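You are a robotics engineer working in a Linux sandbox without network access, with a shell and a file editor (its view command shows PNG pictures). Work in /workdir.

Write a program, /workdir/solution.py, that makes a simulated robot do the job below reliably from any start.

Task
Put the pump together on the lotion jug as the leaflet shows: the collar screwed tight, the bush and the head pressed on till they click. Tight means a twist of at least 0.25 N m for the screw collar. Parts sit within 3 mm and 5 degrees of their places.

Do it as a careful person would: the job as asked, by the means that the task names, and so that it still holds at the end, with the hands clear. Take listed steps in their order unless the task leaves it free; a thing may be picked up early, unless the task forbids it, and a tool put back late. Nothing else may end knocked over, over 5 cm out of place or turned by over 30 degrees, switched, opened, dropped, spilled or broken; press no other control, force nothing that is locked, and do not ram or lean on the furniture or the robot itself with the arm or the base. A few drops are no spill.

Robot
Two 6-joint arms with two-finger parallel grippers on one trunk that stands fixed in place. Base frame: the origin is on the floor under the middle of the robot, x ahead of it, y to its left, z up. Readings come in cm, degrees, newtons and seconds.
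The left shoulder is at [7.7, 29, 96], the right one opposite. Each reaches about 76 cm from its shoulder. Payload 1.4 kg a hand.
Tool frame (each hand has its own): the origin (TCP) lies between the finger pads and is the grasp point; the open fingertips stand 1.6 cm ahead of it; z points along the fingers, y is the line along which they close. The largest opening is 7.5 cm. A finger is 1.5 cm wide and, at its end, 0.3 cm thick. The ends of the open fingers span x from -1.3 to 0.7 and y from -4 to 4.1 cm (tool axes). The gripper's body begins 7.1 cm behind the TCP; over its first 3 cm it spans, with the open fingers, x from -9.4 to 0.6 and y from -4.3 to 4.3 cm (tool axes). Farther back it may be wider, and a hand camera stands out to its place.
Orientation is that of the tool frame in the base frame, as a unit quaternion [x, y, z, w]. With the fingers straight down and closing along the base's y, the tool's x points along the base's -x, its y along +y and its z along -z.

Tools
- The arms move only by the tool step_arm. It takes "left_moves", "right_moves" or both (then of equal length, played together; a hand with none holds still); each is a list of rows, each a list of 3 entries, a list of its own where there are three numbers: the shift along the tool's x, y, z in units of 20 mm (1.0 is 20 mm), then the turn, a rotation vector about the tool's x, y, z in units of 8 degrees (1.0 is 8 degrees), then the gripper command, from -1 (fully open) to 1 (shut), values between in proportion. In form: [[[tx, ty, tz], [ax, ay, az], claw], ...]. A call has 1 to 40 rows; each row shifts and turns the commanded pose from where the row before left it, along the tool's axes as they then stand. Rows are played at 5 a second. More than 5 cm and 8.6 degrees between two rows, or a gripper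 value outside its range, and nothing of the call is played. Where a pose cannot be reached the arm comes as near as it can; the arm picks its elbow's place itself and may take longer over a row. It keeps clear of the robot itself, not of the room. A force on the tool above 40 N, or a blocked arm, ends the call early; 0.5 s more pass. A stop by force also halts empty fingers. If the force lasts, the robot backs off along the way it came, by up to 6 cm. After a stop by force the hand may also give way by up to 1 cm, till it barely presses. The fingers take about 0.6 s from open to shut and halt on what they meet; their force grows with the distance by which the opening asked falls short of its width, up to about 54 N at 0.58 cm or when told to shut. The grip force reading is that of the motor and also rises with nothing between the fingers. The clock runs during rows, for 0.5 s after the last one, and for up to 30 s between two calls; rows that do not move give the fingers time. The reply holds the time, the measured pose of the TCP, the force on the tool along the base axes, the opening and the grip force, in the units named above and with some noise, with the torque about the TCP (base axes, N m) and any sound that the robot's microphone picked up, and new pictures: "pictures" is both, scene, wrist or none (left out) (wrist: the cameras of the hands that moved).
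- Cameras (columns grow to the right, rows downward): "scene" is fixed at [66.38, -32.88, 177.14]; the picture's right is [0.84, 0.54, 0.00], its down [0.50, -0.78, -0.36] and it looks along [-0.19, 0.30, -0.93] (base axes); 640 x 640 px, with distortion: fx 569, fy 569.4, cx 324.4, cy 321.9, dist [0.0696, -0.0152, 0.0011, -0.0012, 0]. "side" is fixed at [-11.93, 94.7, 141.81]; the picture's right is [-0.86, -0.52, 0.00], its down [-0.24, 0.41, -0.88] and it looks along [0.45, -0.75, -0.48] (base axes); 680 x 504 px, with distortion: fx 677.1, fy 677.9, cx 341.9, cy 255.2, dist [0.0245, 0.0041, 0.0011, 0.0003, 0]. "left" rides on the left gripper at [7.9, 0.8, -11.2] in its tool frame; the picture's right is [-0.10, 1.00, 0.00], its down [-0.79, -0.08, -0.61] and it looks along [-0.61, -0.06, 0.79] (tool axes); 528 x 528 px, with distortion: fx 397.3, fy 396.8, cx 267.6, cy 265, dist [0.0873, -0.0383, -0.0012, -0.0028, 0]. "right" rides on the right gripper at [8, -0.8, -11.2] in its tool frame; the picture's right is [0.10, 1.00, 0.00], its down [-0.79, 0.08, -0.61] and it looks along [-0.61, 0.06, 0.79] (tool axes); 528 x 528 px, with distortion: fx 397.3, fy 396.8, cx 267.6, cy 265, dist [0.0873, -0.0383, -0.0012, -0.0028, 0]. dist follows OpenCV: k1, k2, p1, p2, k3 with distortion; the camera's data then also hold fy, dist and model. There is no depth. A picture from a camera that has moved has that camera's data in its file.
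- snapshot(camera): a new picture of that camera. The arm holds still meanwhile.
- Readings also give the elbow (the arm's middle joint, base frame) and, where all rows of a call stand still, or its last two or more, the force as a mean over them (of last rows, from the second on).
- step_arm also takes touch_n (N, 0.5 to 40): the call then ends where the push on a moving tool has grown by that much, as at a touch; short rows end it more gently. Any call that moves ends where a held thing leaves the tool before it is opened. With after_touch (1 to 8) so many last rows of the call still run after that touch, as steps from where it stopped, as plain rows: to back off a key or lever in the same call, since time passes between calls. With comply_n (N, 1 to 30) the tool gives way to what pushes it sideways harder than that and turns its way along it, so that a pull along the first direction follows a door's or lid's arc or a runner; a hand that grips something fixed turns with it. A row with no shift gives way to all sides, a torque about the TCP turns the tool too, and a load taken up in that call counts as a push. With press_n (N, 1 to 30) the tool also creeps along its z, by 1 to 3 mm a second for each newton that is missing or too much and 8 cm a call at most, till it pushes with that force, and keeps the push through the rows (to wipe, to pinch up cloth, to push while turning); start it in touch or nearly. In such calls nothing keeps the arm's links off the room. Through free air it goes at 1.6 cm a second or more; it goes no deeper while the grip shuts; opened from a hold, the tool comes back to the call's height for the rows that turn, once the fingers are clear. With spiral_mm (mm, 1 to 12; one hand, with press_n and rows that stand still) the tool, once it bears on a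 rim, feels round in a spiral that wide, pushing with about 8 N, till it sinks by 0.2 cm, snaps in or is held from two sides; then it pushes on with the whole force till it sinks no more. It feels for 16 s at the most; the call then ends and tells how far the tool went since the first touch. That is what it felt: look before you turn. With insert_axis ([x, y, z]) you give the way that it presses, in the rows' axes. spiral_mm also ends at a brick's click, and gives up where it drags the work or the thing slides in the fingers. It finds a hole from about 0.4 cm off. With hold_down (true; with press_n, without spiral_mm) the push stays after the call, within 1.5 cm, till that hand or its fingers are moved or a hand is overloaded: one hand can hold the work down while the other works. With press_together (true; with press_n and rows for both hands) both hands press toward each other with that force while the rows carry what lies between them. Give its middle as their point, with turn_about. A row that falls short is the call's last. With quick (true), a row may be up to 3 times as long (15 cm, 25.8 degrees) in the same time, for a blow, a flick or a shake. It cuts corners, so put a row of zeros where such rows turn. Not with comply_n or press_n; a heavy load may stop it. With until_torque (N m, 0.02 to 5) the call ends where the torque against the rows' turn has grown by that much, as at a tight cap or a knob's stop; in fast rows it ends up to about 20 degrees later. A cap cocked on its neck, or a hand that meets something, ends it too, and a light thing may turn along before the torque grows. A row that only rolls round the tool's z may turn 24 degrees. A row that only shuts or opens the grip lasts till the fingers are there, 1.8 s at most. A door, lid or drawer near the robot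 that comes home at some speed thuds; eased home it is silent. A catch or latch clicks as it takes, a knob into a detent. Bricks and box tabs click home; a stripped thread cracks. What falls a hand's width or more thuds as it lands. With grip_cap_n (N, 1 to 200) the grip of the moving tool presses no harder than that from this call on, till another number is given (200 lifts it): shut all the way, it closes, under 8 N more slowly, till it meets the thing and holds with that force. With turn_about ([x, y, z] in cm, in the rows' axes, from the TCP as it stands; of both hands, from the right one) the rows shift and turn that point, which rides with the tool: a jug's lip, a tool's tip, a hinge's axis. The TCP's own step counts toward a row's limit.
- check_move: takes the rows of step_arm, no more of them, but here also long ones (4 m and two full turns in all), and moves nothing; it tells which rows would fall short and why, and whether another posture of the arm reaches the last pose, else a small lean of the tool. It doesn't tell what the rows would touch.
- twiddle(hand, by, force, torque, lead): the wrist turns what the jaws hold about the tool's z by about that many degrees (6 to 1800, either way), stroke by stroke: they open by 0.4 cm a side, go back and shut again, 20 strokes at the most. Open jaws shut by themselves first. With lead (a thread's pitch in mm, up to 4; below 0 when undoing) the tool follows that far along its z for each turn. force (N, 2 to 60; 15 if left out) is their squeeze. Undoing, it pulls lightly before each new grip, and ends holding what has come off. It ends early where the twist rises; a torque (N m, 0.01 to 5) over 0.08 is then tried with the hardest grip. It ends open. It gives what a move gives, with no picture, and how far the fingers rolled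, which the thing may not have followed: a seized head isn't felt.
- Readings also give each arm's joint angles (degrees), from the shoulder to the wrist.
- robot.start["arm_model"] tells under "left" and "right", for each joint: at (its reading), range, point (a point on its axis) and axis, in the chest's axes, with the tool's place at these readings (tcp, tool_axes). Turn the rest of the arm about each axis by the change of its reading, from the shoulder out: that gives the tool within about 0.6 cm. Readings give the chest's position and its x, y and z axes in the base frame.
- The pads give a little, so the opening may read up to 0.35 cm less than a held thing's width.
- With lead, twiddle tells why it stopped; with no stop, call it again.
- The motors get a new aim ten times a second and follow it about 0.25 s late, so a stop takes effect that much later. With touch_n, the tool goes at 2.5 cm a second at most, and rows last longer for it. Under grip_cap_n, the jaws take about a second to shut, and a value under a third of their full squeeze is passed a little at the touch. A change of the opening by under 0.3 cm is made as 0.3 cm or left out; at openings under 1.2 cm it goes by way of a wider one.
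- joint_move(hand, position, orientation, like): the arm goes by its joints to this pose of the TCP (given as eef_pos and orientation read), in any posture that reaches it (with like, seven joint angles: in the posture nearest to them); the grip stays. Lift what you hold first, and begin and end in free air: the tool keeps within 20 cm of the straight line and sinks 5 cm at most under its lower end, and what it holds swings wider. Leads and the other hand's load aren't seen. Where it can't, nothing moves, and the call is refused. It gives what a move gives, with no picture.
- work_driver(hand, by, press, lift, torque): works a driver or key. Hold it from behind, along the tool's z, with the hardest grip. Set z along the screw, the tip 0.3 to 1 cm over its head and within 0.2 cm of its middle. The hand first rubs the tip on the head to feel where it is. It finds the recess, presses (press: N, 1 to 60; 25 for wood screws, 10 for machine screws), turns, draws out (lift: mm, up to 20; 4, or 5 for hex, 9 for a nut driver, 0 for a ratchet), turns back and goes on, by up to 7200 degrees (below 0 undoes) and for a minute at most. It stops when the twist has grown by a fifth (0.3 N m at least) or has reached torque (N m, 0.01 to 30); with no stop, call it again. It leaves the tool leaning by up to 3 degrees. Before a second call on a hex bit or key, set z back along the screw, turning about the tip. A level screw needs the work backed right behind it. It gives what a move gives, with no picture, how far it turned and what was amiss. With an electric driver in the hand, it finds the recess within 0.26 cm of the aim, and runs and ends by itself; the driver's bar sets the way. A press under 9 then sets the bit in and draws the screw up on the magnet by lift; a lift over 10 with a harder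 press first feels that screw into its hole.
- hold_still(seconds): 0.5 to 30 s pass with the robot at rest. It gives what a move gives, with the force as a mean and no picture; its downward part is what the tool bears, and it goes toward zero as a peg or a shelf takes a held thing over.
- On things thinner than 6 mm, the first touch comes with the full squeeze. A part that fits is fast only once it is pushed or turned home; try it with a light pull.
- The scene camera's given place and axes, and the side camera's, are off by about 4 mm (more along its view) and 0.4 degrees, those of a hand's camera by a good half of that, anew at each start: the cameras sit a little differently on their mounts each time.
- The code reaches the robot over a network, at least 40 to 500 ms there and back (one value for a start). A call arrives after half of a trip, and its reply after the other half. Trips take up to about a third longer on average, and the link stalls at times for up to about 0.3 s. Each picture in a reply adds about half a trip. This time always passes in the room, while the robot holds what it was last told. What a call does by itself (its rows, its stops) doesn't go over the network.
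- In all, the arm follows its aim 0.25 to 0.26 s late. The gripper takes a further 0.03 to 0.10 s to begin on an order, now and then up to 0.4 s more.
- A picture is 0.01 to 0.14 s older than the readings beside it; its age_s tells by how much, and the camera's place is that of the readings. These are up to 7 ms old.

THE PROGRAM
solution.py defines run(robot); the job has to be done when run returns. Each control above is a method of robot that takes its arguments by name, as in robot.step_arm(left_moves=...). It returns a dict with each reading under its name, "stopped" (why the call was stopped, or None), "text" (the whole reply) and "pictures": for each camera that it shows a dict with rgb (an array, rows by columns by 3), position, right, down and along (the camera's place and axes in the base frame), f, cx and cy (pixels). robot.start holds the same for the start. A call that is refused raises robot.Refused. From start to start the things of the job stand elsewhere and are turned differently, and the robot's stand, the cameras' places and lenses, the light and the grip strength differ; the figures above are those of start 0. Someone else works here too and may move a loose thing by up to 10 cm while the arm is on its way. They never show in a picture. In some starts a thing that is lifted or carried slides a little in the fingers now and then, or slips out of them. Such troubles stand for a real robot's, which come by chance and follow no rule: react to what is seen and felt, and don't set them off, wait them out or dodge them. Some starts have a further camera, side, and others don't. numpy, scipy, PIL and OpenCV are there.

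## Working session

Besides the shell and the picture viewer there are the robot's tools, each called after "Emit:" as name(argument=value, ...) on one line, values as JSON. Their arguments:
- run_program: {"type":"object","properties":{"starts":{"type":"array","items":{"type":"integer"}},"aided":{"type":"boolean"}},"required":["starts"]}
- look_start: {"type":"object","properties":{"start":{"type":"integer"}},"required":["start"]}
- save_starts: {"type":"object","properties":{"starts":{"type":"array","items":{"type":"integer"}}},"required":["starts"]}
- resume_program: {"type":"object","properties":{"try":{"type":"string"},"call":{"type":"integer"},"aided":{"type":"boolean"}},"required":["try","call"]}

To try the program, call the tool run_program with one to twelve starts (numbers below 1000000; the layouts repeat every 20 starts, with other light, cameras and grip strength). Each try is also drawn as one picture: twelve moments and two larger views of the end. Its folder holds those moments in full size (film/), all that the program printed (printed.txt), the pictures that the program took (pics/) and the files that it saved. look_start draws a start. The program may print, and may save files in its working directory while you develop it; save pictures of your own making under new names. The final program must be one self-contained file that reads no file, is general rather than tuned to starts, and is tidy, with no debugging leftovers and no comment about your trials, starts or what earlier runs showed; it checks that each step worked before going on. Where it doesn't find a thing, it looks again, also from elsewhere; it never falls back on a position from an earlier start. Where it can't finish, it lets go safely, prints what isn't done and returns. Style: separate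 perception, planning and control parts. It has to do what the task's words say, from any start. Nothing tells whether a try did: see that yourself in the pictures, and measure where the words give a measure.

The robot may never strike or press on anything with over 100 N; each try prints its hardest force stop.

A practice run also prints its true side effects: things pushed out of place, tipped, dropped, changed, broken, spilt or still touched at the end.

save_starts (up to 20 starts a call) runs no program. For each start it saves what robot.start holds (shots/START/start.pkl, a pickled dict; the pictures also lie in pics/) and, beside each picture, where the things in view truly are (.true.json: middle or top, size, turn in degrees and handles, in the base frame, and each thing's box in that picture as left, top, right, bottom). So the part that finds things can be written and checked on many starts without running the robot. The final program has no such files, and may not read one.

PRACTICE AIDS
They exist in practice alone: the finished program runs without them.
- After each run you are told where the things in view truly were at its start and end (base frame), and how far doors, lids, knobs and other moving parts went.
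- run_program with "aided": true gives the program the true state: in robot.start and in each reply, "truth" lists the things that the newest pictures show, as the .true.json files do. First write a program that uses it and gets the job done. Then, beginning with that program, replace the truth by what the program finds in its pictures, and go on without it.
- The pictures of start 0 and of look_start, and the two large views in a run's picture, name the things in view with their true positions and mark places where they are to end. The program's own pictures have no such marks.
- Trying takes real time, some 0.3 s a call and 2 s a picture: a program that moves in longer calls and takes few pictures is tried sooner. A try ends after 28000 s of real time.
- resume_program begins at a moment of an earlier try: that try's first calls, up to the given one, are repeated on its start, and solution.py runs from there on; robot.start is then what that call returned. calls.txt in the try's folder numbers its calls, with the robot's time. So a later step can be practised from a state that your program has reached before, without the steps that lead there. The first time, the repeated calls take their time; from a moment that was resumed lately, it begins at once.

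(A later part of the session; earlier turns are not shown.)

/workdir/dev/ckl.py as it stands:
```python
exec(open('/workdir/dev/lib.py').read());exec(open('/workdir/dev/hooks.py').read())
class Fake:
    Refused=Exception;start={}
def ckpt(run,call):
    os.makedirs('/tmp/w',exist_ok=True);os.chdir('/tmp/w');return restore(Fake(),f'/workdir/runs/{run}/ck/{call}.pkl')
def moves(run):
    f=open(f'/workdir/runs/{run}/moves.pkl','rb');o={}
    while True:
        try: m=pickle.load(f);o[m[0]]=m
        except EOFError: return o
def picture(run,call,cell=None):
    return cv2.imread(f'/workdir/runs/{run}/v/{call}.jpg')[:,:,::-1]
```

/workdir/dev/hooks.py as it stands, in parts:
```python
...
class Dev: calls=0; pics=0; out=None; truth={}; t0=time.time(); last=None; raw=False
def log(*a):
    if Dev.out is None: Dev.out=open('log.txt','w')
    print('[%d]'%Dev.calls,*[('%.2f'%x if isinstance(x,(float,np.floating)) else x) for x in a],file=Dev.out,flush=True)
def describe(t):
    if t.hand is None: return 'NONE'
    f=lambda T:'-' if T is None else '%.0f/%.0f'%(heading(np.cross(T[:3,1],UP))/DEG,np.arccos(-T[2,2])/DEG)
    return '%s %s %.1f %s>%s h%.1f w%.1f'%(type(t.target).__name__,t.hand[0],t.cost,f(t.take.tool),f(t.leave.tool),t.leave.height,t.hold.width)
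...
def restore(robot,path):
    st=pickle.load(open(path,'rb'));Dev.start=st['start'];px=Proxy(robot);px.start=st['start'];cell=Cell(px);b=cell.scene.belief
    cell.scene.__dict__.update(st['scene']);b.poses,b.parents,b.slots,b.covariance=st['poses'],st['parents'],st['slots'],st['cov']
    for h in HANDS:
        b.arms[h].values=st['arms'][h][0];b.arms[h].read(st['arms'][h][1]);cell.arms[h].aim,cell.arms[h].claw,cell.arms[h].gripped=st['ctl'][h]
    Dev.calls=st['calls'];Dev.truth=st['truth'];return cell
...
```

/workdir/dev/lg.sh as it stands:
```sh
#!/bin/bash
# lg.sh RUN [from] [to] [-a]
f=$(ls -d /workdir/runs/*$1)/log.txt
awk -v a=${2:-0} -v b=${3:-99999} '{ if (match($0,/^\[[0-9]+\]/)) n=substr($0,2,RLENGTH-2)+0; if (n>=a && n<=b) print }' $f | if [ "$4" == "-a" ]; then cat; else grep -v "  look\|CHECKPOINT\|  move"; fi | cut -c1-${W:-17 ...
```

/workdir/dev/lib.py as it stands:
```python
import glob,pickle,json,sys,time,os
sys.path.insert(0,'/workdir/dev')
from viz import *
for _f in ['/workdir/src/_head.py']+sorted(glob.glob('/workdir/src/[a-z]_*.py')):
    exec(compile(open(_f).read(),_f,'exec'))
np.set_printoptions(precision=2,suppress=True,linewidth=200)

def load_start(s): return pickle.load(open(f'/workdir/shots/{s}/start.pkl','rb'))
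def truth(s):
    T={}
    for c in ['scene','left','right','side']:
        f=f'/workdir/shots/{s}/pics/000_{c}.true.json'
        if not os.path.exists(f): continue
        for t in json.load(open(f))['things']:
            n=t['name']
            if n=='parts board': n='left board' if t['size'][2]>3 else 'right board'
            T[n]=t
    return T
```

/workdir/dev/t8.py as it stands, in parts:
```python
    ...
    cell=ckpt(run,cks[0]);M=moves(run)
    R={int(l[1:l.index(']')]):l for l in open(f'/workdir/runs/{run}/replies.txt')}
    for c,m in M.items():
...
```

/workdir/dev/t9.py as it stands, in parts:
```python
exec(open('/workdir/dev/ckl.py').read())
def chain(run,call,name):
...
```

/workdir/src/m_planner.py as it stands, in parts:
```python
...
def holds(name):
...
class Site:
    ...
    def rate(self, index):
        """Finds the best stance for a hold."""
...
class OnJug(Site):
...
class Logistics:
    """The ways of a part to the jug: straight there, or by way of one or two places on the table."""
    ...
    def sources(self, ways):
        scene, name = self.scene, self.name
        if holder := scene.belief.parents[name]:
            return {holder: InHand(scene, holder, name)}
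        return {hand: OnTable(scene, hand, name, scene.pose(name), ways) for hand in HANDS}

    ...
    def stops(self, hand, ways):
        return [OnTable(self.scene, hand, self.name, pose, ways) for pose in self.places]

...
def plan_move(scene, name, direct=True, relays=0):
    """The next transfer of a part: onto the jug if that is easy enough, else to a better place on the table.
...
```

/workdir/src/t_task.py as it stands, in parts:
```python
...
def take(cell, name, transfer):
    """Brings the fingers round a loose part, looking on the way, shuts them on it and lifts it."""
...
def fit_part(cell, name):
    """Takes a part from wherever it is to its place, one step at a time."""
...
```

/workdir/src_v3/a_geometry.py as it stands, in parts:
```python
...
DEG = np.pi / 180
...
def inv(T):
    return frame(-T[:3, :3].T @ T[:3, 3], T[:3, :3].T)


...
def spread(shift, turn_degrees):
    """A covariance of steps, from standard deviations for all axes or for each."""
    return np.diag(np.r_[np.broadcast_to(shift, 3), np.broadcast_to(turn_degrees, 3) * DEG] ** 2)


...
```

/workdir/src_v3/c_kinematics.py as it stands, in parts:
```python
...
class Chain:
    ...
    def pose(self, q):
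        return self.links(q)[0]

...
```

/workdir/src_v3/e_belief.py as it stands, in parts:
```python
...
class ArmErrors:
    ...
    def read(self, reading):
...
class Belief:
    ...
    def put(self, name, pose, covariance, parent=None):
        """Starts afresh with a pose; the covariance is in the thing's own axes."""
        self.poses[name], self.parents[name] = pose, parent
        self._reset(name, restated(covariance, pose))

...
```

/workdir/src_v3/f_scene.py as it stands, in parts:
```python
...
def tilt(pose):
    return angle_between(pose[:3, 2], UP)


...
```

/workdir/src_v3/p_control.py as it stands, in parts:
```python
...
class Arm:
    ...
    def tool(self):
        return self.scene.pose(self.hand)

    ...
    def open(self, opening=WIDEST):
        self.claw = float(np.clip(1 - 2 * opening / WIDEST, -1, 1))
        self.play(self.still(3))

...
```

View /workdir/pics/v.png

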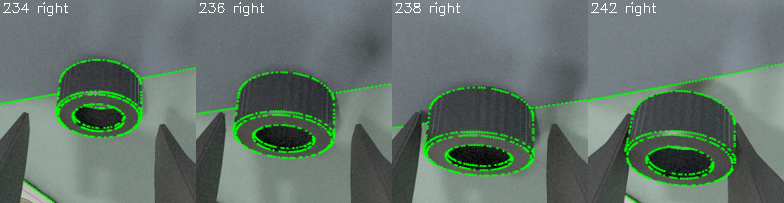

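```bash
cd /workdir; cat > dev/t10.py <<'EOF'
exec(open('/workdir/dev/ckl.py').read())
cell=ckpt('030_start233',230);sc=cell.scene;name='collar'
t=plan_move(sc,name);print(describe(t),sc.pose(name).round(2),t.hold.tool.round(2),t.take.tool.round(2))
src,d=pickle.load(open('/workdir/runs/030_start233/v/242.pkl','rb'));print(src,type(d),len(d))
sc.belief.put(name,inv(t.hold.tool),spread(.1,1),'right');sc.openings['right']=5.29
print(describe(plan_move(sc,name)))
L=Logistics(sc,name,1.5);src=L.sources(holds(name));print(len(L.places))
h=src['right'].holds
s=OnJug(sc,'right',name,h);print(s.costs);s.rate(0);print(s.costs)
for st in L.stops('right',h)[:6]: print(st.pose[:3,3].round(),round(tilt(st.pose)/DEG),st.costs)
EOF
python dev/t10.py | head -50; grep -a "^\[24[01]\]" runs/030_start233/replies.txt | tr '|' '\n' | grep -a right
```

```text
OnJug r 0.7 51/17>50/30 h1.0 w5.4 [[ 1.   -0.01  0.07 55.49]
 [-0.01  0.96  0.28 -9.43]
 [-0.07 -0.28  0.96 75.86]
 [ 0.    0.    0.    1.  ]] [[-0.87  0.    0.5  -0.31]
 [ 0.    1.    0.    0.  ]
 [-0.5   0.   -0.87  0.44]
 [ 0.    0.    0.    1.  ]] [[-0.58 -0.77  0.26 55.32]
 [-0.77  0.62  0.13 -9.54]
 [-0.26 -0.12 -0.96 76.36]
 [ 0.    0.    0.    1.  ]]
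right <class 'dict'> 4
OnJug r 0.1 ->50/30 h1.0 w5.4
44
[0.06]
[0.06]
[39. 21. 75.] 0 [inf]
[39. 21. 75.] 180 [inf]
[39. 21. 77.] 90 [inf]
[39. 21. 77.] 90 [inf]
[39. 21. 77.] 90 [inf]
[39. 21. 77.] 90 [inf]
[240] step_arm {'right_moves': 6, 'pictures': 'none', 'grip_cap_n': 30.0} time: 461.0 
 right_eef_pos: [54.85, -10.39, 76.19] 
 right_orientation: [-0.441, 0.89, -0.021, 0.116] 
 right_force: [-3.7, -2.7, -0.5] 
 right_mean force: [-2.04, -0.78, 0.34] 
 right_ft_torque: [0.01, -0.02, 0.04] 
 right_grip_width: 5.29 
 right_grasp_force: 30.9 
 right_joint angles: [24.8, 67.1, 0.0, 50.2, 49.4, 92.0, -28.2] 
 right_elbow: [29.92, -19.01, 106.29] 
 right joints allow a turn about the tool's z of: [150.0, -90.0] 
[241] step_arm {'right_moves': 9, 'pictures': 'none'} time: 463.4 
 right_eef_pos: [55.12, -10.35, 79.33] 
 right_orientation: [-0.44, 0.89, -0.021, 0.12] 
 right_force: [0.1, 0.5, -1.4] 
 right_mean force: [0.01, 0.42, -2.12] 
 right_ft_torque: [0.06, 0.0, 0.02] 
 right_grip_width: 5.29 
 right_grasp_force: 30.7 
 right_joint angles: [24.7, 65.0, 0.0, 47.2, 54.1, 92.0, -28.2] 
 right_elbow: [29.51, -19.2, 107.19] 
 right joints allow a turn about the tool's z of: [150.0, -90.0] 
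```

```bash
cd /workdir; sed -n 18,54p dev/hooks.py; ls runs/030_start233 runs/030_start233/pics | head -24; ls runs/030_start233/pics | tail -4; cat runs/030_start233/pics/$(ls runs/030_start233/pics | grep json | tail -1); grep -a "^\[24[12]\]" runs/030_start233/replies.txt | cut -c1-1500; sed -n 1,45p src/d_view.py; grep -n "class Picture" -A22 src/a_geometry.py src/d_view.py src/c_kinematics.py | cut -c1-170 | head -40
```

```text
class Proxy:
    def __init__(s,robot): s.r=robot;s.start=robot.start;s.Refused=robot.Refused;s.f=open('replies.txt','w');note_truth(robot.start)
    def __getattr__(s,k):
        if k.startswith('__'): raise AttributeError(k)
        fn=getattr(s.r,k)
        def call(**kw):
            r=fn(**kw);Dev.calls+=1;note_truth(r)
            if k!='snapshot':
                Dev.last=r
                print('[%d]'%Dev.calls,k,{a:(len(b) if a.endswith('moves') else b) for a,b in kw.items()},r['text'].replace('\n',' | '),file=s.f,flush=True)
                if r.get('stopped'): log('STOPPED',r['stopped'])
                for key in r:
                    if 'sound' in key or 'hear' in key: log('SOUND',r[key])
            return r
        return call
_fit=View.fit
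def _dev_fit(self,name,guess=None,covariance=None):
    f=_fit(self,name,guess,covariance)
    self.fits.append((name,f))
    return f
View.fit=_dev_fit
_init=View.__init__
def _dev_init(self,scene,source,data):
    _init(self,scene,source,data);self.fits=[];self.call=Dev.calls
View.__init__=_dev_init
_study=View.study
def _dev_study(self,names):
    self.fits=[];r=_study(self,names);dots_={};txt=[]
    for n,f in self.fits:
        if f.count<8: continue
        txt.append('%s%s %.2f/%.0f/%d'%(n,'' if r.get(n) else ('?' if r.get(n) is None else '!'),f.support,f.surprise,f.count))
        o=Outline(self.picture,SHAPES[n],f.pose,self.hider([n]));dots_[n]=(r.get(n),o.seen_at(f.pose)[0].astype('f4')) if len(o) else (None,np.zeros((0,2)))
    log('  look',self.source,', '.join(txt))
    os.makedirs('v',exist_ok=True);pickle.dump((self.source,dots_),open('v/%d.pkl'%self.call,'wb'))
    cv2.imwrite('v/%d.jpg'%self.call,self.picture.rgb[:,:,::-1],[1,95])
    return r
View.study=_dev_study
runs/030_start233:
calls.txt
ck
film
film.png
log.txt
moves.pkl
pics
printed.txt
replies.txt
solution.py
v

runs/030_start233/pics:
000_left.json
000_left.png
000_right.json
000_right.png
000_scene.json
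000_scene.png
000_side.json
000_side.png
002_left.json
002_left.png
276_right.json
276_right.png
280_right.json
280_right.png
{"position": [48.48, -17.8, 88.78], "right": [-0.8314, 0.5318, -0.1608], "down": [0.2586, 0.6264, 0.7354], "along": [0.4918, 0.5698, -0.6584], "f": 397.3, "cx": 267.6, "cy": 265.0, "fy": 396.8, "dist": [0.0873, -0.0383, -0.0012, -0.0028, 0], "model": "radial", "age_s": 0.016}[241] step_arm {'right_moves': 9, 'pictures': 'none'} time: 463.4 | left_eef_pos: [27.6, 44.14, 100.22] | left_orientation: [-0.139, 0.988, 0.005, 0.07] | left_force: [1.2, -0.3, -0.1] | left_mean force: [1.2, 0.47, 0.98] | left_ft_torque: [0.02, 0.04, 0.04] | left_grip_width: 3.4 | left_grasp_force: 0.1 | left_joint angles: [-32.2, -0.7, 0.0, 99.4, 73.7, 87.3, -16.0] | left_elbow: [7.38, 30.9, 122.41] | right_eef_pos: [55.12, -10.35, 79.33] | right_orientation: [-0.44, 0.89, -0.021, 0.12] | right_force: [0.1, 0.5, -1.4] | right_mean force: [0.01, 0.42, -2.12] | right_ft_torque: [0.06, 0.0, 0.02] | right_grip_width: 5.29 | right_grasp_force: 30.7 | right_joint angles: [24.7, 65.0, 0.0, 47.2, 54.1, 92.0, -28.2] | right_elbow: [29.51, -19.2, 107.19] | right joints allow a turn about the tool's z of: [150.0, -90.0] | chest position: [-0.0, -0.0, 96.01] | chest axes: [[1.0, 0.0, 0.0], [0.0, 1.0, 0.0], [0.0, 0.0, 1.0]]
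# ======================================================================================
# Perception 1: pictures, and fitting a shape's outline to them
# ======================================================================================

BINS = 8


class Picture:
    """One picture with its lens. Points are given in the camera's frame."""

    def __init__(self, data):
        self.rgb = np.ascontiguousarray(data["rgb"])
        self.focal = np.array([data["f"], data.get("fy", data["f"])], float)
        self.middle = np.array([data["cx"], data["cy"]], float)
        self.dist = np.array(data.get("dist", np.zeros(5)), float)
        self.size = np.array(self.rgb.shape[1::-1])
        axes = np.column_stack([data["right"], data["down"], data["along"]])
        self.told_pose = frame(data["position"], Rotation.from_matrix(axes).as_matrix())

    @cached_property
    def edges(self):
        return Relief.of_edges(self.rgb)

    @cached_property
    def wires(self):
        return Relief.of_wires(self.rgb)

    def project(self, points):
        xy = np.clip(points[..., :2] / np.maximum(points[..., 2:], 0.1), -1.1, 1.1)
        x, y = xy[..., 0], xy[..., 1]
        k1, k2, p1, p2, k3 = self.dist
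        r2 = x * x + y * y
        radial = 1 + r2 * (k1 + r2 * (k2 + r2 * k3))
        bent = [x * radial + 2 * p1 * x * y + p2 * (r2 + 2 * x * x),
                y * radial + 2 * p2 * x * y + p1 * (r2 + 2 * y * y)]
        return np.stack(bent, -1) * self.focal + self.middle

    def rays(self, pixels):
        K = np.array([[self.focal[0], 0, self.middle[0]], [0, self.focal[1], self.middle[1]], [0, 0, 1]])
        xy = cv2.undistortPoints(np.array(pixels, float).reshape(-1, 1, 2), K, self.dist)[:, 0]
        return np.column_stack([xy, np.ones(len(xy))])

    def holds(self, pixels, border=2):
        return np.all((pixels >= border) & (pixels <= self.size - 1 - border), axis=-1)

src/d_view.py:8:class Picture:
src/d_view.py-9-    """One picture with its lens. Points are given in the camera's frame."""
src/d_view.py-10-
src/d_view.py-11-    def __init__(self, data):
src/d_view.py-12-        self.rgb = np.ascontiguousarray(data["rgb"])
src/d_view.py-13-        self.focal = np.array([data["f"], data.get("fy", data["f"])], float)
src/d_view.py-14-        self.middle = np.array([data["cx"], data["cy"]], float)
src/d_view.py-15-        self.dist = np.array(data.get("dist", np.zeros(5)), float)
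src/d_view.py-16-        self.size = np.array(self.rgb.shape[1::-1])
src/d_view.py-17-        axes = np.column_stack([data["right"], data["down"], data["along"]])
src/d_view.py-18-        self.told_pose = frame(data["position"], Rotation.from_matrix(axes).as_matrix())
src/d_view.py-19-
src/d_view.py-20-    @cached_property
src/d_view.py-21-    def edges(self):
src/d_view.py-22-        return Relief.of_edges(self.rgb)
src/d_view.py-23-
src/d_view.py-24-    @cached_property
src/d_view.py-25-    def wires(self):
src/d_view.py-26-        return Relief.of_wires(self.rgb)
src/d_view.py-27-
src/d_view.py-28-    def project(self, points):
src/d_view.py-29-        xy = np.clip(points[..., :2] / np.maximum(points[..., 2:], 0.1), -1.1, 1.1)
src/d_view.py-30-        x, y = xy[..., 0], xy[..., 1]
```

```bash
cd /workdir; cat > dev/rp.py <<'EOF'
# offline replay of a run's replies from a checkpoint: cell=replay(run,ck,name,until)
exec(open('/workdir/dev/ckl.py').read())
import re,ast,glob,json
class Stop(BaseException): pass
class Tape:
    Refused=type('R',(Exception,),{});start={}
    def __init__(s,run,until):
        s.lines={int(re.match(r'\[(\d+)\]',l)[1]):l for l in open(f'/workdir/runs/{run}/replies.txt',errors='replace') if l.startswith('[')}
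        s.pics=[p for p in sorted(glob.glob(f'/workdir/runs/{run}/pics/*.png'),key=lambda p:int(os.path.basename(p).split('_')[0])) if '/000_' not in p];s.until=until
    def step_arm(s,**k):
        n=Dev.calls+1
        if n>s.until or n not in s.lines: raise Stop(n)
        l=s.lines[n];l=l[l.index('}')+2:];r={'text':l,'stopped':None}
        for f in l.split(' | '):
            a,_,b=f.partition(': ')
            try: r[a]=ast.literal_eval(b.strip())
            except Exception:
                if a=='heard': r[a]=b.strip()
                elif a.startswith('stopped'): r['stopped']=f
        return r
    def snapshot(s,camera):
        n=Dev.calls+1
        if n>s.until or n in s.lines: raise Stop(n)
        p=s.pics[n-1-sum(c<n for c in s.lines)];assert camera in p,(n,camera,p)
        return {'pictures':{camera:dict(json.load(open(p[:-3]+'json')),rgb=cv2.imread(p)[:,:,::-1])}}
def replay(run,ck,name,until):
    os.makedirs('/tmp/w',exist_ok=True);os.chdir('/tmp/w');cell=restore(Tape(run,until),f'/workdir/runs/{run}/ck/{ck}.pkl')
    try: fit_part(cell,name)
    except (Stop,Impasse) as e: print('replay ends',repr(e))
    return cell
EOF
cat > dev/t10.py <<'EOF'
exec(open('/workdir/dev/rp.py').read())
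cell=replay('030_start233',230,'collar',242);sc=cell.scene;name='collar'
print(sc.belief.poses[name].round(2),describe(plan_move(sc,name)))
L=Logistics(sc,name,1.5);src=L.sources(holds(name));print(len(L.places))
h=src['right'].holds
s=OnJug(sc,'right',name,h);print(s.costs,s.rough.round(1));s.rate(0);print(s.costs)
for st in L.stops('right',h)[22:26]: print(st.pose[:3,3].round(),round(tilt(st.pose)/DEG),st.costs)
EOF
python dev/t10.py 2>&1 | tail -30; head -12 dev/hooks.py | cut -c1-200
```

```text
replay ends Impasse('there is no way to handle the collar as it lies')
[[-0.58 -0.71 -0.4  -0.25]
 [-0.76  0.65 -0.04 -0.01]
 [ 0.28  0.28 -0.92  0.36]
 [ 0.    0.    0.    1.  ]] NONE
44
[inf] [[inf inf inf inf inf inf inf inf inf inf inf inf inf inf inf inf inf inf inf inf inf inf inf inf inf inf inf inf inf inf inf inf inf inf inf inf]]
[inf]
[ 45. -28.  76.] 0 [inf]
[ 45. -28.  76.] 180 [inf]
[ 45. -28.  78.] 90 [inf]
[ 45. -28.  78.] 90 [inf]
# development hooks: logging, overlay pictures, checkpoints, truth
exec(open('/workdir/dev/truthy.py').read())
import traceback
class Dev: calls=0; pics=0; out=None; truth={}; t0=time.time(); last=None; raw=False
def log(*a):
    if Dev.out is None: Dev.out=open('log.txt','w')
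    print('[%d]'%Dev.calls,*[('%.2f'%x if isinstance(x,(float,np.floating)) else x) for x in a],file=Dev.out,flush=True)
def describe(t):
    if t.hand is None: return 'NONE'
    f=lambda T:'-' if T is None else '%.0f/%.0f'%(heading(np.cross(T[:3,1],UP))/DEG,np.arccos(-T[2,2])/DEG)
    return '%s %s %.1f %s>%s h%.1f w%.1f'%(type(t.target).__name__,t.hand[0],t.cost,f(t.take.tool),f(t.leave.tool),t.leave.height,t.hold.width)
def note_truth(r):
```

```bash
cd /workdir; cat src/c_kinematics.py | sed -n 5,90p; grep -a "SETBACK\|STOPPED\|stroke\|collar On" runs/030_start238/log.txt | cut -c1-150; grep -a "out of reach" runs/030_start238/replies.txt runs/030_start229/replies.txt | awk -F'|' '{print $1; for(i=2;i<=NF;i++) if ($i ~ /right_joint|reach|right_eef/) printf "%s|", $i; print ""}' | cut -c1-420 | head -12
```

```text
HANDS = ("left", "right")
JOINTS = [0, 1, 3, 4, 5, 6]
ACROSS = np.array([0.0, 1.0, 0.0])
TIGHTEST_ELBOW = 156 * DEG      # beyond this the wrist comes too near the shoulder
FARTHEST_ACROSS = 71 * DEG      # beyond this the arm comes too near the trunk
ROOM_PER_CM = 4.5 * DEG         # what spare reach is worth, against a joint's spare travel


def other(hand):
    return HANDS[hand == "left"]


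def tool_pose(reply, hand):
    return frame(reply[hand + "_eef_pos"], Rotation.from_quat(reply[hand + "_orientation"]).as_matrix())


def joint_angles(reply, hand):
    return np.array(reply[hand + "_joint angles"], float)[JOINTS] * DEG


def pointing(azimuth, lean):
    """The tool's frame with the fingers down, swung toward the azimuth by the lean."""
    return spin(azimuth) @ spin(-lean, ACROSS) @ np.diag([-1.0, 1, -1, 1])


class Chain:
    """An arm's kinematics as its motors know them: a yaw, three pitches, a sway and a roll."""

    def __init__(self, model, chest):
        self.zero = np.array(model["at"])[JOINTS] * DEG
        self.limits = np.array(model["range"])[JOINTS].T * DEG
        self.limits[1, [0, 2]] = np.minimum(self.limits[1, [0, 2]], [FARTHEST_ACROSS, TIGHTEST_ELBOW])
        self.points = apply(chest, np.array(model["point"])[JOINTS])
        self.axes = unit(np.array(model["axis"])[JOINTS]) @ chest[:3, :3].T
        self.tool = chest @ frame(model["tcp"], Rotation.from_matrix(np.array(model["tool_axes"]).T).as_matrix())
        self.base = self.points[0]
        self.cross = np.array([skew(axis) for axis in self.axes])
        self.cross2 = self.cross @ self.cross
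        self.plane = frame(self.base, rot(UP * turn_onto(UP, ACROSS, self.axes[1])))
        reach = np.linalg.lstsq(self.axes[4:].T * [1, -1], self.points[5] - self.points[4], rcond=None)[0]
        self.wrist = self.points[4] + reach[0] * self.axes[4]

    def links(self, q):
        """The tool's pose, and a point on and the direction of each joint's axis."""
        angle = (q - self.zero)[:, None, None]
        steps = np.tile(np.eye(4), (6, 1, 1))
        steps[:, :3, :3] += np.sin(angle) * self.cross + (1 - np.cos(angle)) * self.cross2
        steps[:, :3, 3] = self.points - np.einsum("nij,nj->ni", steps[:, :3, :3], self.points)
        for i in range(1, 6):
            steps[i] = steps[i - 1] @ steps[i]
        rotations = steps[:, :3, :3]
        return (steps[5] @ self.tool, np.einsum("nij,nj->ni", rotations, self.points) + steps[:, :3, 3],
                np.einsum("nij,nj->ni", rotations, self.axes))

    def pose(self, q):
        return self.links(q)[0]

    def jacobian(self, q):
        pose, points, axes = self.links(q)
        return np.hstack([np.cross(axes, pose[:3, 3] - points), axes]).T

    def solve(self, poses, offsets=0.0):
        """Joint angles for one pose or a stack of them, and the angle left to the nearest limit."""
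        moved = inv(self.plane) @ poses @ inv(self.tool)
        wrist = moved[..., :3, :3] @ self.wrist + moved[..., :3, 3]
        yaw = np.arctan2(wrist[..., 1], wrist[..., 0])
        turned = turns(UP, -yaw) @ moved[..., :3, :3] @ self.plane[:3, :3]
        sway_axis, roll_axis = self.axes[4:] @ self.plane[:3, :3]
        aim = turned @ roll_axis
        sway = np.arcsin(np.clip(aim[..., 1], -1, 1)) - np.arcsin(roll_axis[1])
        sway = sway * np.sign(np.cross(sway_axis, roll_axis)[1])
        pitch = turn_onto(ACROSS, turns(sway_axis, sway) @ roll_axis, aim)
        rest = turns(sway_axis, -sway) @ turns(ACROSS, -pitch) @ turned
        roll = turn_onto(roll_axis, sway_axis, rest @ sway_axis)

        spots = apply(inv(self.plane), [*self.points[1:4], self.wrist]) @ [1, 0, -1j]
        upper, fore, last = np.diff(spots)
        span = np.hypot(wrist[..., 0], wrist[..., 1]) - 1j * wrist[..., 2] - spots[0] - last * np.exp(1j * pitch)
        cosine = (np.abs(span) ** 2 - abs(upper) ** 2 - abs(fore) ** 2) / (2 * abs(upper * fore))
        bend = np.arccos(np.clip(cosine, -1, 1))
        elbow = bend - np.angle(fore / upper)
        shoulder = np.angle(span / (upper + fore * np.exp(1j * elbow)))
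        changes = [yaw * self.axes[0, 2], shoulder, elbow, pitch - shoulder - elbow, sway, roll]
        q = wrap(self.zero + np.stack(changes, -1) - offsets)
        room = np.minimum(q - self.limits[0], self.limits[1] - q).min(-1)
        return q, np.minimum(room, (abs(upper) + abs(fore) - np.abs(span) - 0.2) * ROOM_PER_CM)
[66] SETBACK barrel the barrel is not in the fingers as it was
[77] SETBACK barrel the barrel is not in the fingers as it was
[248] collar OnJug r 0.6 -0/30>20/30 h1.0 w5.4
[260] collar OnJug r 0.0 ->20/30 h1.0 w5.4
[285] stroke 1.00 False tilt 0.06
[293] stroke 0.93 False tilt 0.04
[301] stroke 0.83 False tilt 0.11
[308] stroke 0.75 False tilt 0.04
[315] stroke 0.63 False tilt 0.07
[322] stroke 0.57 False tilt 0.07
[330] stroke 0.48 False tilt 0.10
[338] stroke 0.40 False tilt 0.09
[346] stroke 0.31 False tilt 0.08
[354] stroke 0.23 False tilt 0.14
[361] stroke 0.13 False tilt 0.17
[369] STOPPED stopped in row 13 (right hand): the torque grew by the amount asked; the commanded pose is now the measured one
[369] stroke 0.04 True tilt 0.21
[375] SETBACK collar the arm has fallen short of a pose
[390] STOPPED stopped in row 3 (right hand): the torque grew by the amount asked; the commanded pose is now the measured one
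[390] stroke 0.01 True tilt 0.19
[396] SETBACK collar the arm has fallen short of a pose
[412] STOPPED stopped in row 3 (right hand): the torque grew by the amount asked; the commanded pose is now the measured one
[412] stroke 0.01 True tilt 0.15
[417] SETBACK collar the arm has fallen short of a pose
[433] STOPPED stopped in row 3 (right hand): the torque grew by the amount asked; the commanded pose is now the measured one
[433] stroke 0.01 True tilt 0.14
[438] SETBACK collar the arm has fallen short of a pose
[454] STOPPED stopped in row 3 (right hand): the torque grew by the amount asked; the commanded pose is now the measured one
[454] stroke 0.01 True tilt 0.12
[459] SETBACK collar the arm has fallen short of a pose
[476] STOPPED stopped in row 3 (right hand): the torque grew by the amount asked; the commanded pose is now the measured one
[476] stroke 0.00 True tilt 0.12
[481] SETBACK collar the arm has fallen short of a pose
[497] STOPPED stopped in row 3 (right hand): the torque grew by the amount asked; the commanded pose is now the measured one
[497] stroke 0.00 True tilt 0.13
[501] SETBACK collar the arm has fallen short of a pose
[516] STOPPED stopped in row 3 (right hand): the torque grew by the amount asked; the commanded pose is now the measured one
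[516] stroke 0.00 True tilt 0.12
[609] STOPPED stopped in row 9 (right hand): the force on the tool changed by as much as was asked; the commanded pose now lies on the row's line, as 
[611] STOPPED stopped in row 8 (right hand): the force on the tool changed by as much as was asked; the commanded pose now lies on the row's line, as 
[613] STOPPED stopped in row 10 (right hand): the force on the tool changed by as much as was asked; the commanded pose now lies on the row's line, as
[615] STOPPED stopped in row 10 (right hand): the force on the tool changed by as much as was asked; the commanded pose now lies on the row's line, as
[617] STOPPED stopped in row 10 (right hand): the force on the tool changed by as much as was asked; the commanded pose now lies on the row's line, as
[618] SETBACK clip the clip met something on its way down
[631] STOPPED stopped in row 10 (right hand): the force on the tool changed by as much as was asked; the commanded pose now lies on the row's line, as
[633] STOPPED stopped in row 10 (right hand): the force on the tool changed by as much as was asked; the commanded pose now lies on the row's line, as
[635] STOPPED stopped in row 10 (right hand): the force on the tool changed by as much as was asked; the commanded pose now lies on the row's line, as
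[637] STOPPED stopped in row 11 (right hand): the force on the tool changed by as much as was asked; the commanded pose now lies on the row's line, as
[639] STOPPED stopped in row 11 (right hand): the force on the tool changed by as much as was asked; the commanded pose now lies on the row's line, as
[640] SETBACK clip the clip met something on its way down
[653] STOPPED stopped in row 9 (right hand): the force on the tool changed by as much as was asked; the commanded pose now lies on the row's line, as 
[655] STOPPED stopped in row 9 (right hand): the force on the tool changed by as much as was asked; the commanded pose now lies on the row's line, as 
[657] STOPPED stopped in row 10 (right hand): the force on the tool changed by as much as was asked; the commanded pose now lies on the row's line, as
[659] STOPPED stopped in row 10 (right hand): the force on the tool changed by as much as was asked; the commanded pose now lies on the row's line, as
runs/030_start238/replies.txt:[375] step_arm {'right_moves': 3, 'pictures': 'none'} time: 805.9 
 right_eef_pos: [52.4, -13.13, 86.88] | right_joint angles: [20.3, 45.7, 0.0, 65.8, 50.1, 88.4, -9.9] | right hand out of reach, approached as far as the arm can: row 1 (row 1: the arm can't take that pose from this posture; short by 0.0 cm and 3.0 degrees) |
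runs/030_start238/replies.txt:[396] step_arm {'right_moves': 3, 'pictures': 'none'} time: 849.4 
 right_eef_pos: [52.63, -13.06, 87.03] | right_joint angles: [20.5, 55.1, 0.0, 47.8, 67.5, 81.9, -40.1] | right hand out of reach, approached as far as the arm can: row 1 (row 1: the arm can't take that pose from this posture; short by 0.0 cm and 3.0 degrees) |
runs/030_start238/replies.txt:[417] step_arm {'right_moves': 3, 'pictures': 'none'} time: 891.5 
 right_eef_pos: [52.83, -12.73, 87.3] | right_joint angles: [20.4, 54.6, 0.0, 48.1, 66.8, 80.5, -41.2] | right hand out of reach, approached as far as the arm can: row 1 (row 1: the arm can't take that pose from this posture; short by 0.0 cm and 3.0 degrees) |
runs/030_start238/replies.txt:[438] step_arm {'right_moves': 3, 'pictures': 'none'} time: 933.2 
 right_eef_pos: [52.65, -12.97, 86.82] | right_joint angles: [20.4, 53.7, 0.0, 50.9, 65.0, 81.0, -41.2] | right hand out of reach, approached as far as the arm can: row 1 (row 1: the arm can't take that pose from this posture; short by 0.0 cm and 3.0 degrees) |
runs/030_start238/replies.txt:[459] step_arm {'right_moves': 3, 'pictures': 'none'} time: 975.7 
 right_eef_pos: [52.77, -13.17, 86.76] | right_joint angles: [20.2, 55.9, 0.0, 46.9, 68.1, 81.2, -41.8] | right hand out of reach, approached as far as the arm can: row 1 (row 1: the arm can't take that pose from this posture; short by 0.0 cm and 4.0 degrees) |
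runs/030_start238/replies.txt:[481] step_arm {'right_moves': 3, 'pictures': 'none'} time: 1019.0 
 right_eef_pos: [52.78, -12.89, 87.24] | right_joint angles: [20.4, 55.3, 0.0, 46.8, 68.1, 80.9, -41.6] | right hand out of reach, approached as far as the arm can: row 1 (row 1: the arm can't take that pose from this posture; short by 0.0 cm and 4.0 degrees) |
```

```bash
cd /workdir; grep -a "twist" runs/030_start238/log.txt | tr '\n' ' '; echo; for s in 227 229 230 232 234 235 237 228 222 223; do echo $s $(grep -a "twist\|stroke.*True" runs/030_start$s/log.txt | awk '{printf "%s ", ($2=="twist")?$3:"S"$3}'); done; grep -a "^\[3\(69\|7[0-5]\)\]" runs/030_start238/replies.txt | awk -F'|' '{for(i=2;i<=NF;i++) if ($i ~ /right_joint|reach|right_ft|right_mean|right_eef/) printf "%s|", $i; print ""}' | cut -c1-330; W=170 dev/lg.sh 030_start238 545 690 | grep -v STOPPED
```

```text
[370] twist 0.08 [371] twist 0.22 [372] twist 0.34 [373] twist 0.48 [374] twist 0.56 [391] twist 0.01 [392] twist 0.04 [393] twist 0.24 [394] twist 0.25 [395] twist 0.49 [413] twist 0.22 [414] twist 0.37 [415] twist 0.43 [416] twist 0.51 [434] twist 0.17 [435] twist 0.37 [436] twist 0.42 [437] twist 0.54 [455] twist 0.13 [456] twist 0.33 [457] twist 0.40 [458] twist 0.52 [477] twist 0.19 [478] twist 0.27 [479] twist 0.45 [480] twist 0.57 [498] twist 0.13 [499] twist 0.41 [500] twist 0.49 [517] twist 0.17 [518] twist 0.43 [519] twist 0.49 
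227 S0.06 0.18 0.31 0.36 0.50
229 S0.05 0.15 0.30 0.41 0.54 S0.04 0.15 0.34 0.42 0.57 S0.03 0.16 0.34 0.46 0.59
230 S0.05 0.18 0.23 0.34 0.43 0.54
232 S0.05 0.15 0.25 0.43 0.48 0.51
234 S0.04 0.21 0.35 0.38 0.52
235 S0.06 0.22 0.34 0.41 0.53
237 S0.03 0.14 0.27 0.37 0.42 0.52
228 S0.03 0.04 0.21 0.40 0.42 0.54
222 S0.04 0.17 0.23 0.37 0.51
223 S0.05 0.01 0.18 0.32 0.40 0.50
 right_eef_pos: [52.42, -13.15, 86.9] | right_ft_torque: [0.25, -0.08, -0.13] | right_joint angles: [20.0, 46.4, 0.0, 64.4, 51.5, 87.3, -11.1] |
 right_eef_pos: [52.42, -13.13, 86.89] | right_mean force: [-1.44, -2.47, -0.17] | right_ft_torque: [0.33, 0.11, 0.08] | right_joint angles: [20.1, 46.4, 0.0, 64.3, 51.5, 87.4, -11.0] |
 right_eef_pos: [52.41, -13.14, 86.88] | right_mean force: [5.22, -0.65, 3.57] | right_ft_torque: [0.28, 0.24, 0.22] | right_joint angles: [20.1, 46.0, 0.0, 65.2, 50.7, 87.6, -10.9] |
 right_eef_pos: [52.4, -13.11, 86.86] | right_mean force: [1.5, -2.69, 1.9] | right_ft_torque: [0.45, 0.27, 0.34] | right_joint angles: [20.2, 46.1, 0.0, 65.1, 50.7, 87.9, -10.7] |
 right_eef_pos: [52.4, -13.09, 86.87] | right_mean force: [-1.23, -4.33, 0.84] | right_ft_torque: [0.56, 0.18, 0.48] | right_joint angles: [20.3, 45.8, 0.0, 65.7, 50.2, 88.2, -10.3] |
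 right_eef_pos: [52.39, -13.08, 86.85] | right_mean force: [2.21, -3.62, 2.25] | right_ft_torque: [0.58, 0.33, 0.56] | right_joint angles: [20.4, 45.7, 0.0, 65.8, 50.0, 88.5, -9.8] |
 right_eef_pos: [52.4, -13.13, 86.88] | right_mean force: [0.36, -0.57, 0.04] | right_ft_torque: [0.0, -0.01, 0.02] | right_joint angles: [20.3, 45.7, 0.0, 65.8, 50.1, 88.4, -9.9] | right hand out of reach, approached as far as the arm can: row 1 (row 1: the arm can't take that pose from this posture; short by 0.0 cm and 3.0 deg
[546]   shows blue ball 1.00 0.12
[546]   shows blue ball 1.00 0.47
[546] rests blue ball height 0.00 miss [-0.  0.  0.] turn 0.00
[546]    TRUTH blue ball [52.5, -13.0, 91.8] tilt 24 yaw 27.00 @ 546 belief-true [ 0.56  0.21 -0.01]
[546] clip OnTable r 14.9 21/49>60/20 h0.0 w2.6
[555] grasp error [ 0.08 -0.04  0.36 -0.09 -0.32 -0.  ]
[556] opening 2.52 2.56
[558] clip OnTable r 13.5 ->60/20 h0.0 w2.6
[566] clip OnTable r 12.5 60/51>120/40 h0.0 w2.6
[574] grasp error [-0.01 -0.13  0.13 -0.13 -0.08 -0.22]
[575] opening 2.50 2.56
[577] clip OnTable r 10.5 ->120/39 h0.0 w2.6
[585] clip OnJug r 3.0 89/27>-33/30 h0.1 w2.6
[592] grasp error [ 0.09 -0.07 -0.01  0.02 -0.32  0.1 ]
[593] opening 2.47 2.56
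[595] clip OnJug r 1.5 ->-33/30 h0.1 w2.6
[604] miss [0.02 0.09 0.  ] turn 0.71 height -0.10
[608] miss [0.07 0.01 0.  ] turn 0.12 height 0.07
[609] down 0 [-0.12  0.16  0.  ] 3.43 probe 1.80
[611] down 1 [0.46 0.18 0.  ] 3.34 probe 1.80
[613] down 2 [0.32 0.08 0.  ] 3.36 probe 1.80
[615] down 3 [0.02 0.27 0.  ] 3.42 probe 1.80
[617] down 4 [-0.38 -0.03  0.  ] 3.46 probe 1.80
[618] down at 3.51 for 0.15
[618] SETBACK clip the clip met something on its way down
[621] clip OnJug r 2.9 ->-38/28 h0.1 w2.6
[630] miss [ 0.03 -0.05  0.  ] turn 0.32 height -0.16
[631] down 0 [-0.24  0.14  0.  ] 3.37 probe 1.80
[633] down 1 [0.34 0.26 0.  ] 3.35 probe 1.80
[635] down 2 [0.15 0.06 0.  ] 3.42 probe 1.80
[637] down 3 [-0.19  0.02  0.  ] 3.37 probe 1.80
[639] down 4 [-0.23  0.14  0.  ] 3.36 probe 1.80
[640] down at 3.40 for 0.15
[640] SETBACK clip the clip met something on its way down
[643] clip OnJug r 3.8 ->-38/28 h0.1 w2.6
[652] miss [0.06 0.   0.  ] turn 0.05 height -0.16
[653] down 0 [-0.33  0.01  0.  ] 3.39 probe 1.80
[655] down 1 [0.5  0.14 0.  ] 3.41 probe 1.80
[657] down 2 [0.11 0.03 0.  ] 3.39 probe 1.80
[659] down 3 [-0.06  0.31  0.  ] 3.38 probe 1.80
[661] down 4 [-0.15  0.19  0.  ] 1.62 probe 1.80
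[663] down at 0.08 for 0.15
[667]   on jug clip True ['0.61/114 0.64/127', '0.83/222 0.81/238']
[667] rests clip height -0.00 miss [ 0.06 -0.04  0.  ] turn 0.44
[667]    TRUTH clip [53.3, -13.0, 90.2] tilt 180 yaw 86.00 @ 667 belief-true [ 0.41  0.24 -0.03]
[667] head OnJug r 0.7 -72/30>41/30 h0.0 w3.8
[676] grasp error [ 0.04 -0.14  0.07  0.07 -0.31 -0.02]
[677] opening 3.67 3.76
[679] head OnJug r 0.1 ->41/30 h0.0 w3.8
[687] miss [-0.03 -0.07  0.  ] turn 0.38 height 0.00
[688] down 0 [-0.02  0.04  0.  ] 0.81 probe 0.45
[689] down at 0.86 for 0.45
```

```bash
cd /workdir; cat > dev/pecks.py <<'EOF'
import sys,re,glob,collections
out=collections.defaultdict(list)
for run in sorted(glob.glob('/workdir/runs/%s_*'%sys.argv[1])):
    part=None;seq=collections.defaultdict(str)
    for l in open(run+'/log.txt',errors='replace'):
        m=re.match(r'\[\d+\] (.*) OnJug',l)
        if m: part=m[1]
        if re.match(r'\[\d+\] miss',l): seq[part]+='m'
        if re.match(r'\[\d+\] down \d',l): seq[part]+='D'
        if 'SETBACK' in l and part and part in l: seq[part]+='!'
    print(run[-3:],' '.join('%s:%s'%(k.replace(' ','')[:4],v) for k,v in seq.items()))
EOF
python dev/pecks.py 030; python - <<'EOF'
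import json,glob
for s in range(100,120):
    f=glob.glob(f'/workdir/shots/{s}/**/*scene*.true.json',recursive=True)
    d=json.load(open(f[0]));T=d['things'] if isinstance(d,dict) else d
    print(s,' '.join('%s:%s'%(t['name'].split()[-1][:4],t.get('tilt')) for t in T if t.get('tilt',0) and t['tilt']>3 and 'ball' not in t['name']))
EOF
```

```text
222 gask:mm barr:mmmmDD stee:m spri:!mD pist:mmmD bush:mmD coll:mD blue:mmm clip:mmmDDDDD!mmmDDDDD head:mmmmD
223 gask:m barr:!mm!mmmD stee:m spri:mmD pist:mmD bush:mD coll:mD blue:mm clip:mmmDDDDD head:mmD
227 gask:m barr:mmmDD stee:m spri:mmmmD pist:mmmmD bush:mD coll:mD blue:m clip:mmmmm!mD head:mmD
228 gask:m barr:mmmmD stee:m spri:mmmmD pist:mmmD bush:mmD coll:mmD blue:mmm clip:mmD head:mmmD
229 gask:mm barr:mDD!mD stee:m spri:mD pist:mD bush:mmD coll:mD!! blue:m clip:mmD head:mmmDDD
230 gask:mmm barr:mmmDD stee:m spri:mmmmD pist:mmD bush:mD coll:mD blue:mm clip:mD head:mD
232 gask:m barr:mD stee:m spri:mD pist:mmD bush:mmD coll:mD blue:mm clip:mD head:mD
233 gask:m barr:mmmDD stee:m spri:mD pist:!mmmD bush:mD
234 gask:m!mm barr:mmmDD stee:m spri:mD pist:mD bush:mmmD coll:mmmD blue:mmm clip:mmmD head:mmmDDDDD!mmmmmD
235 gask:m barr:!mDD stee:m spri:mmmD pist:mmD bush:mmmD coll:mDD blue:mm clip:mmD head:mD
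237 gask:m barr:mmDD stee:m spri:mmD pist:mmmD bush:mmD coll:mD blue:mmm clip:mmmmD head:mD
238 gask:m barr:!!mmmDD stee:mmm spri:mmD pist:mD bush:mD coll:mD!!!!!!! blue:m clip:mmDDDDD!mDDDDD!mDDDDD head:mD
100 barr:84
101 barr:84 coll:16
102 barr:92 bush:90
103 barr:84
104 barr:83 coll:10
105 barr:85 spri:90 bush:68 coll:12
106 barr:84 bush:24 coll:16
107 barr:83 coll:15
108 barr:84 coll:15 head:70
109 barr:84
110 barr:90
111 barr:83 spri:90 clip:31 bush:21 coll:13
112 barr:84 spri:90
113 barr:84 coll:16
114 barr:90
115 barr:92
116 barr:91 pist:94 coll:18
117 barr:84 bush:68
118 barr:85 clip:23
119 barr:84
```

```bash
cd /workdir; for s in 222 223 227; do echo == $s; grep -a -v "STOPPED\|look\|CHECK" runs/030_start$s/log.txt | awk '/clip On/{p=1} /head On/{p=0} p' | cut -c1-120; done; echo; grep -a -v "STOPPED\|look\|CHECK" runs/030_start234/log.txt | awk '/head On/{p=1} p' | cut -c1-120
```

```text
== 222
[418] clip OnJug r 1.0 -81/20>26/20 h0.1 w2.6
[426] grasp error [-0.11  0.05 -0.08  0.06  0.07 -0.18]
[427] opening 2.48 2.56
[429] clip OnJug r 0.0 ->27/19 h0.1 w2.6
[437] miss [0.05 0.12 0.  ] turn 0.39 height -0.08
[441] miss [0.04 0.21 0.  ] turn 0.31 height 0.02
[445] miss [0.11 0.04 0.  ] turn 0.46 height -0.10
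[446] down 0 [-0.08 -0.1   0.  ] 3.37 probe 1.80
[448] down 1 [-0.03 -0.01  0.  ] 3.39 probe 1.80
[450] down 2 [ 0.18 -0.21  0.  ] 3.37 probe 1.80
[452] down 3 [-0.15 -0.02  0.  ] 3.42 probe 1.80
[454] down 4 [ 0.05 -0.04  0.  ] 3.40 probe 1.80
[455] down at 3.44 for 0.15
[455] SETBACK clip the clip met something on its way down
[458] clip OnJug r 0.9 ->27/20 h0.1 w2.6
[466] miss [0.12 0.02 0.  ] turn 0.47 height -0.17
[470] miss [0.17 0.09 0.  ] turn 0.17 height -0.00
[474] miss [0.13 0.03 0.  ] turn 0.42 height -0.14
[475] down 0 [-0.26 -0.14  0.  ] 3.41 probe 1.80
[477] down 1 [0.26 0.21 0.  ] 3.44 probe 1.80
[479] down 2 [ 0.17 -0.17  0.  ] 3.40 probe 1.80
[481] down 3 [-0.31  0.08  0.  ] 3.44 probe 1.80
[483] down 4 [-0.1  -0.11  0.  ] 1.84 probe 1.80
[485] down at 0.26 for 0.15
[489]   on jug clip True ['0.85/156 0.83/153', '0.78/194 0.73/265']
[489] rests clip height -0.00 miss [-0.06 -0.09  0.  ] turn 0.98
[489]    TRUTH clip [38.3, 2.0, 90.2] tilt 0 yaw -92.00 @ 489 belief-true [ 0.2  -0.57 -0.04]
== 223
[424] clip OnJug r 1.0 38/30>-3/30 h0.1 w2.6
[433] grasp error [0.09 0.06 0.05 0.   0.1  0.02]
[434] opening 2.48 2.56
[436] clip OnJug r 0.1 ->-1/30 h0.1 w2.6
[444] miss [-0.05  0.19  0.  ] turn 0.65 height -0.35
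[448] miss [-0.11  0.06  0.  ] turn 0.57 height -0.15
[452] miss [0.06 0.07 0.  ] turn 0.16 height -0.23
[453] down 0 [-0.24 -0.07  0.  ] 3.43 probe 1.80
[455] down 1 [0.1  0.08 0.  ] 3.56 probe 1.80
[457] down 2 [-0.07 -0.1   0.  ] 3.52 probe 1.80
[459] down 3 [-0.04  0.12  0.  ] 3.46 probe 1.80
[461] down 4 [-0.07  0.19  0.  ] 1.60 probe 1.80
[463] down at 0.07 for 0.15
[467]   on jug clip True ['0.75/187 0.76/193', '0.86/203 0.84/212']
[467] rests clip height -0.05 miss [-0.05 -0.06  0.  ] turn 1.32
[467]    TRUTH clip [48.2, -3.0, 90.2] tilt 0 yaw -92.00 @ 467 belief-true [ 0.5   0.1  -0.09]
== 227
[381] clip OnJug r 0.9 50/20>-3/20 h0.1 w2.6
[390] grasp error [ 0.01 -0.01  0.03 -0.03 -0.06 -0.08]
[391] opening 2.49 2.56
[393] clip OnJug r 0.1 ->-2/19 h0.1 w2.6
[401] miss [0.04 0.14 0.  ] turn 0.28 height -0.10
[405] miss [-0.1  -0.07  0.  ] turn 0.20 height 0.16
[409] miss [0.21 0.18 0.  ] turn 0.78 height -0.25
[413] miss [-0.18 -0.14  0.  ] turn 0.34 height 0.00
[417] miss [0.17 0.07 0.  ] turn 0.11 height -0.11
[417] SETBACK clip the clip does not line up
[420] clip OnJug r 1.0 ->-2/19 h0.1 w2.6
[429] miss [-0.05  0.03  0.  ] turn 0.18 height 0.16
[430] down 0 [0.17 0.   0.  ] 1.70 probe 1.80
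[432] down at 0.05 for 0.15
[436]   on jug clip True ['0.84/158 0.84/158', '0.81/194 0.82/215']
[436] rests clip height 0.03 miss [-0.01  0.01  0.  ] turn 0.24
[436]    TRUTH clip [43.3, -3.1, 90.2] tilt 0 yaw -93.00 @ 436 belief-true [ 0.23  0.13 -0.02]

[630] head OnJug r 3.4 -84/20>148/20 h0.0 w3.8
[638] grasp error [-0.04  0.02  0.01  0.12 -0.1   0.3 ]
[639] opening 3.68 3.76
[641] head OnJug r 2.7 ->150/21 h0.0 w3.8
[650] miss [0.14 0.09 0.  ] turn 0.41 height 0.07
[654] miss [ 0.11 -0.05  0.  ] turn 0.10 height 0.17
[658] miss [0.08 0.04 0.  ] turn 0.34 height 0.03
[659] down 0 [-0.18  0.02  0.  ] 1.17 probe 0.45
[661] down 1 [0.03 0.25 0.  ] 1.39 probe 0.45
[663] down 2 [0.07 0.04 0.  ] 1.39 probe 0.45
[665] down 3 [-0.19  0.15  0.  ] 1.49 probe 0.45
[667] down 4 [-0.22 -0.02  0.  ] 1.33 probe 0.45
[668] down at 1.28 for 0.45
[668] SETBACK head the head met something on its way down
[671] head OnJug r 3.5 ->151/19 h0.0 w3.8
[679] miss [0.18 0.15 0.  ] turn 0.37 height -0.29
[683] miss [0.14 0.14 0.  ] turn 0.40 height -0.19
[687] miss [ 0.15 -0.13  0.  ] turn 0.45 height -0.25
[691] miss [-0.05  0.2   0.  ] turn 0.27 height -0.23
[695] miss [0.04 0.01 0.  ] turn 0.12 height -0.10
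[696] down 0 [-0.25  0.02  0.  ] 0.82 probe 0.45
[697] down at 0.85 for 0.45
[702] SOUND snap
[707]   on jug head True ['0.80/213', '0.83/243']
[707]    TRUTH head [40.7, -2.9, 92.6] tilt 1 yaw -93.00 @ 707 belief-true [-1.12  0.19  0.05]
[711] END DONE real 1133 cpu 127 sim 1398.00
```

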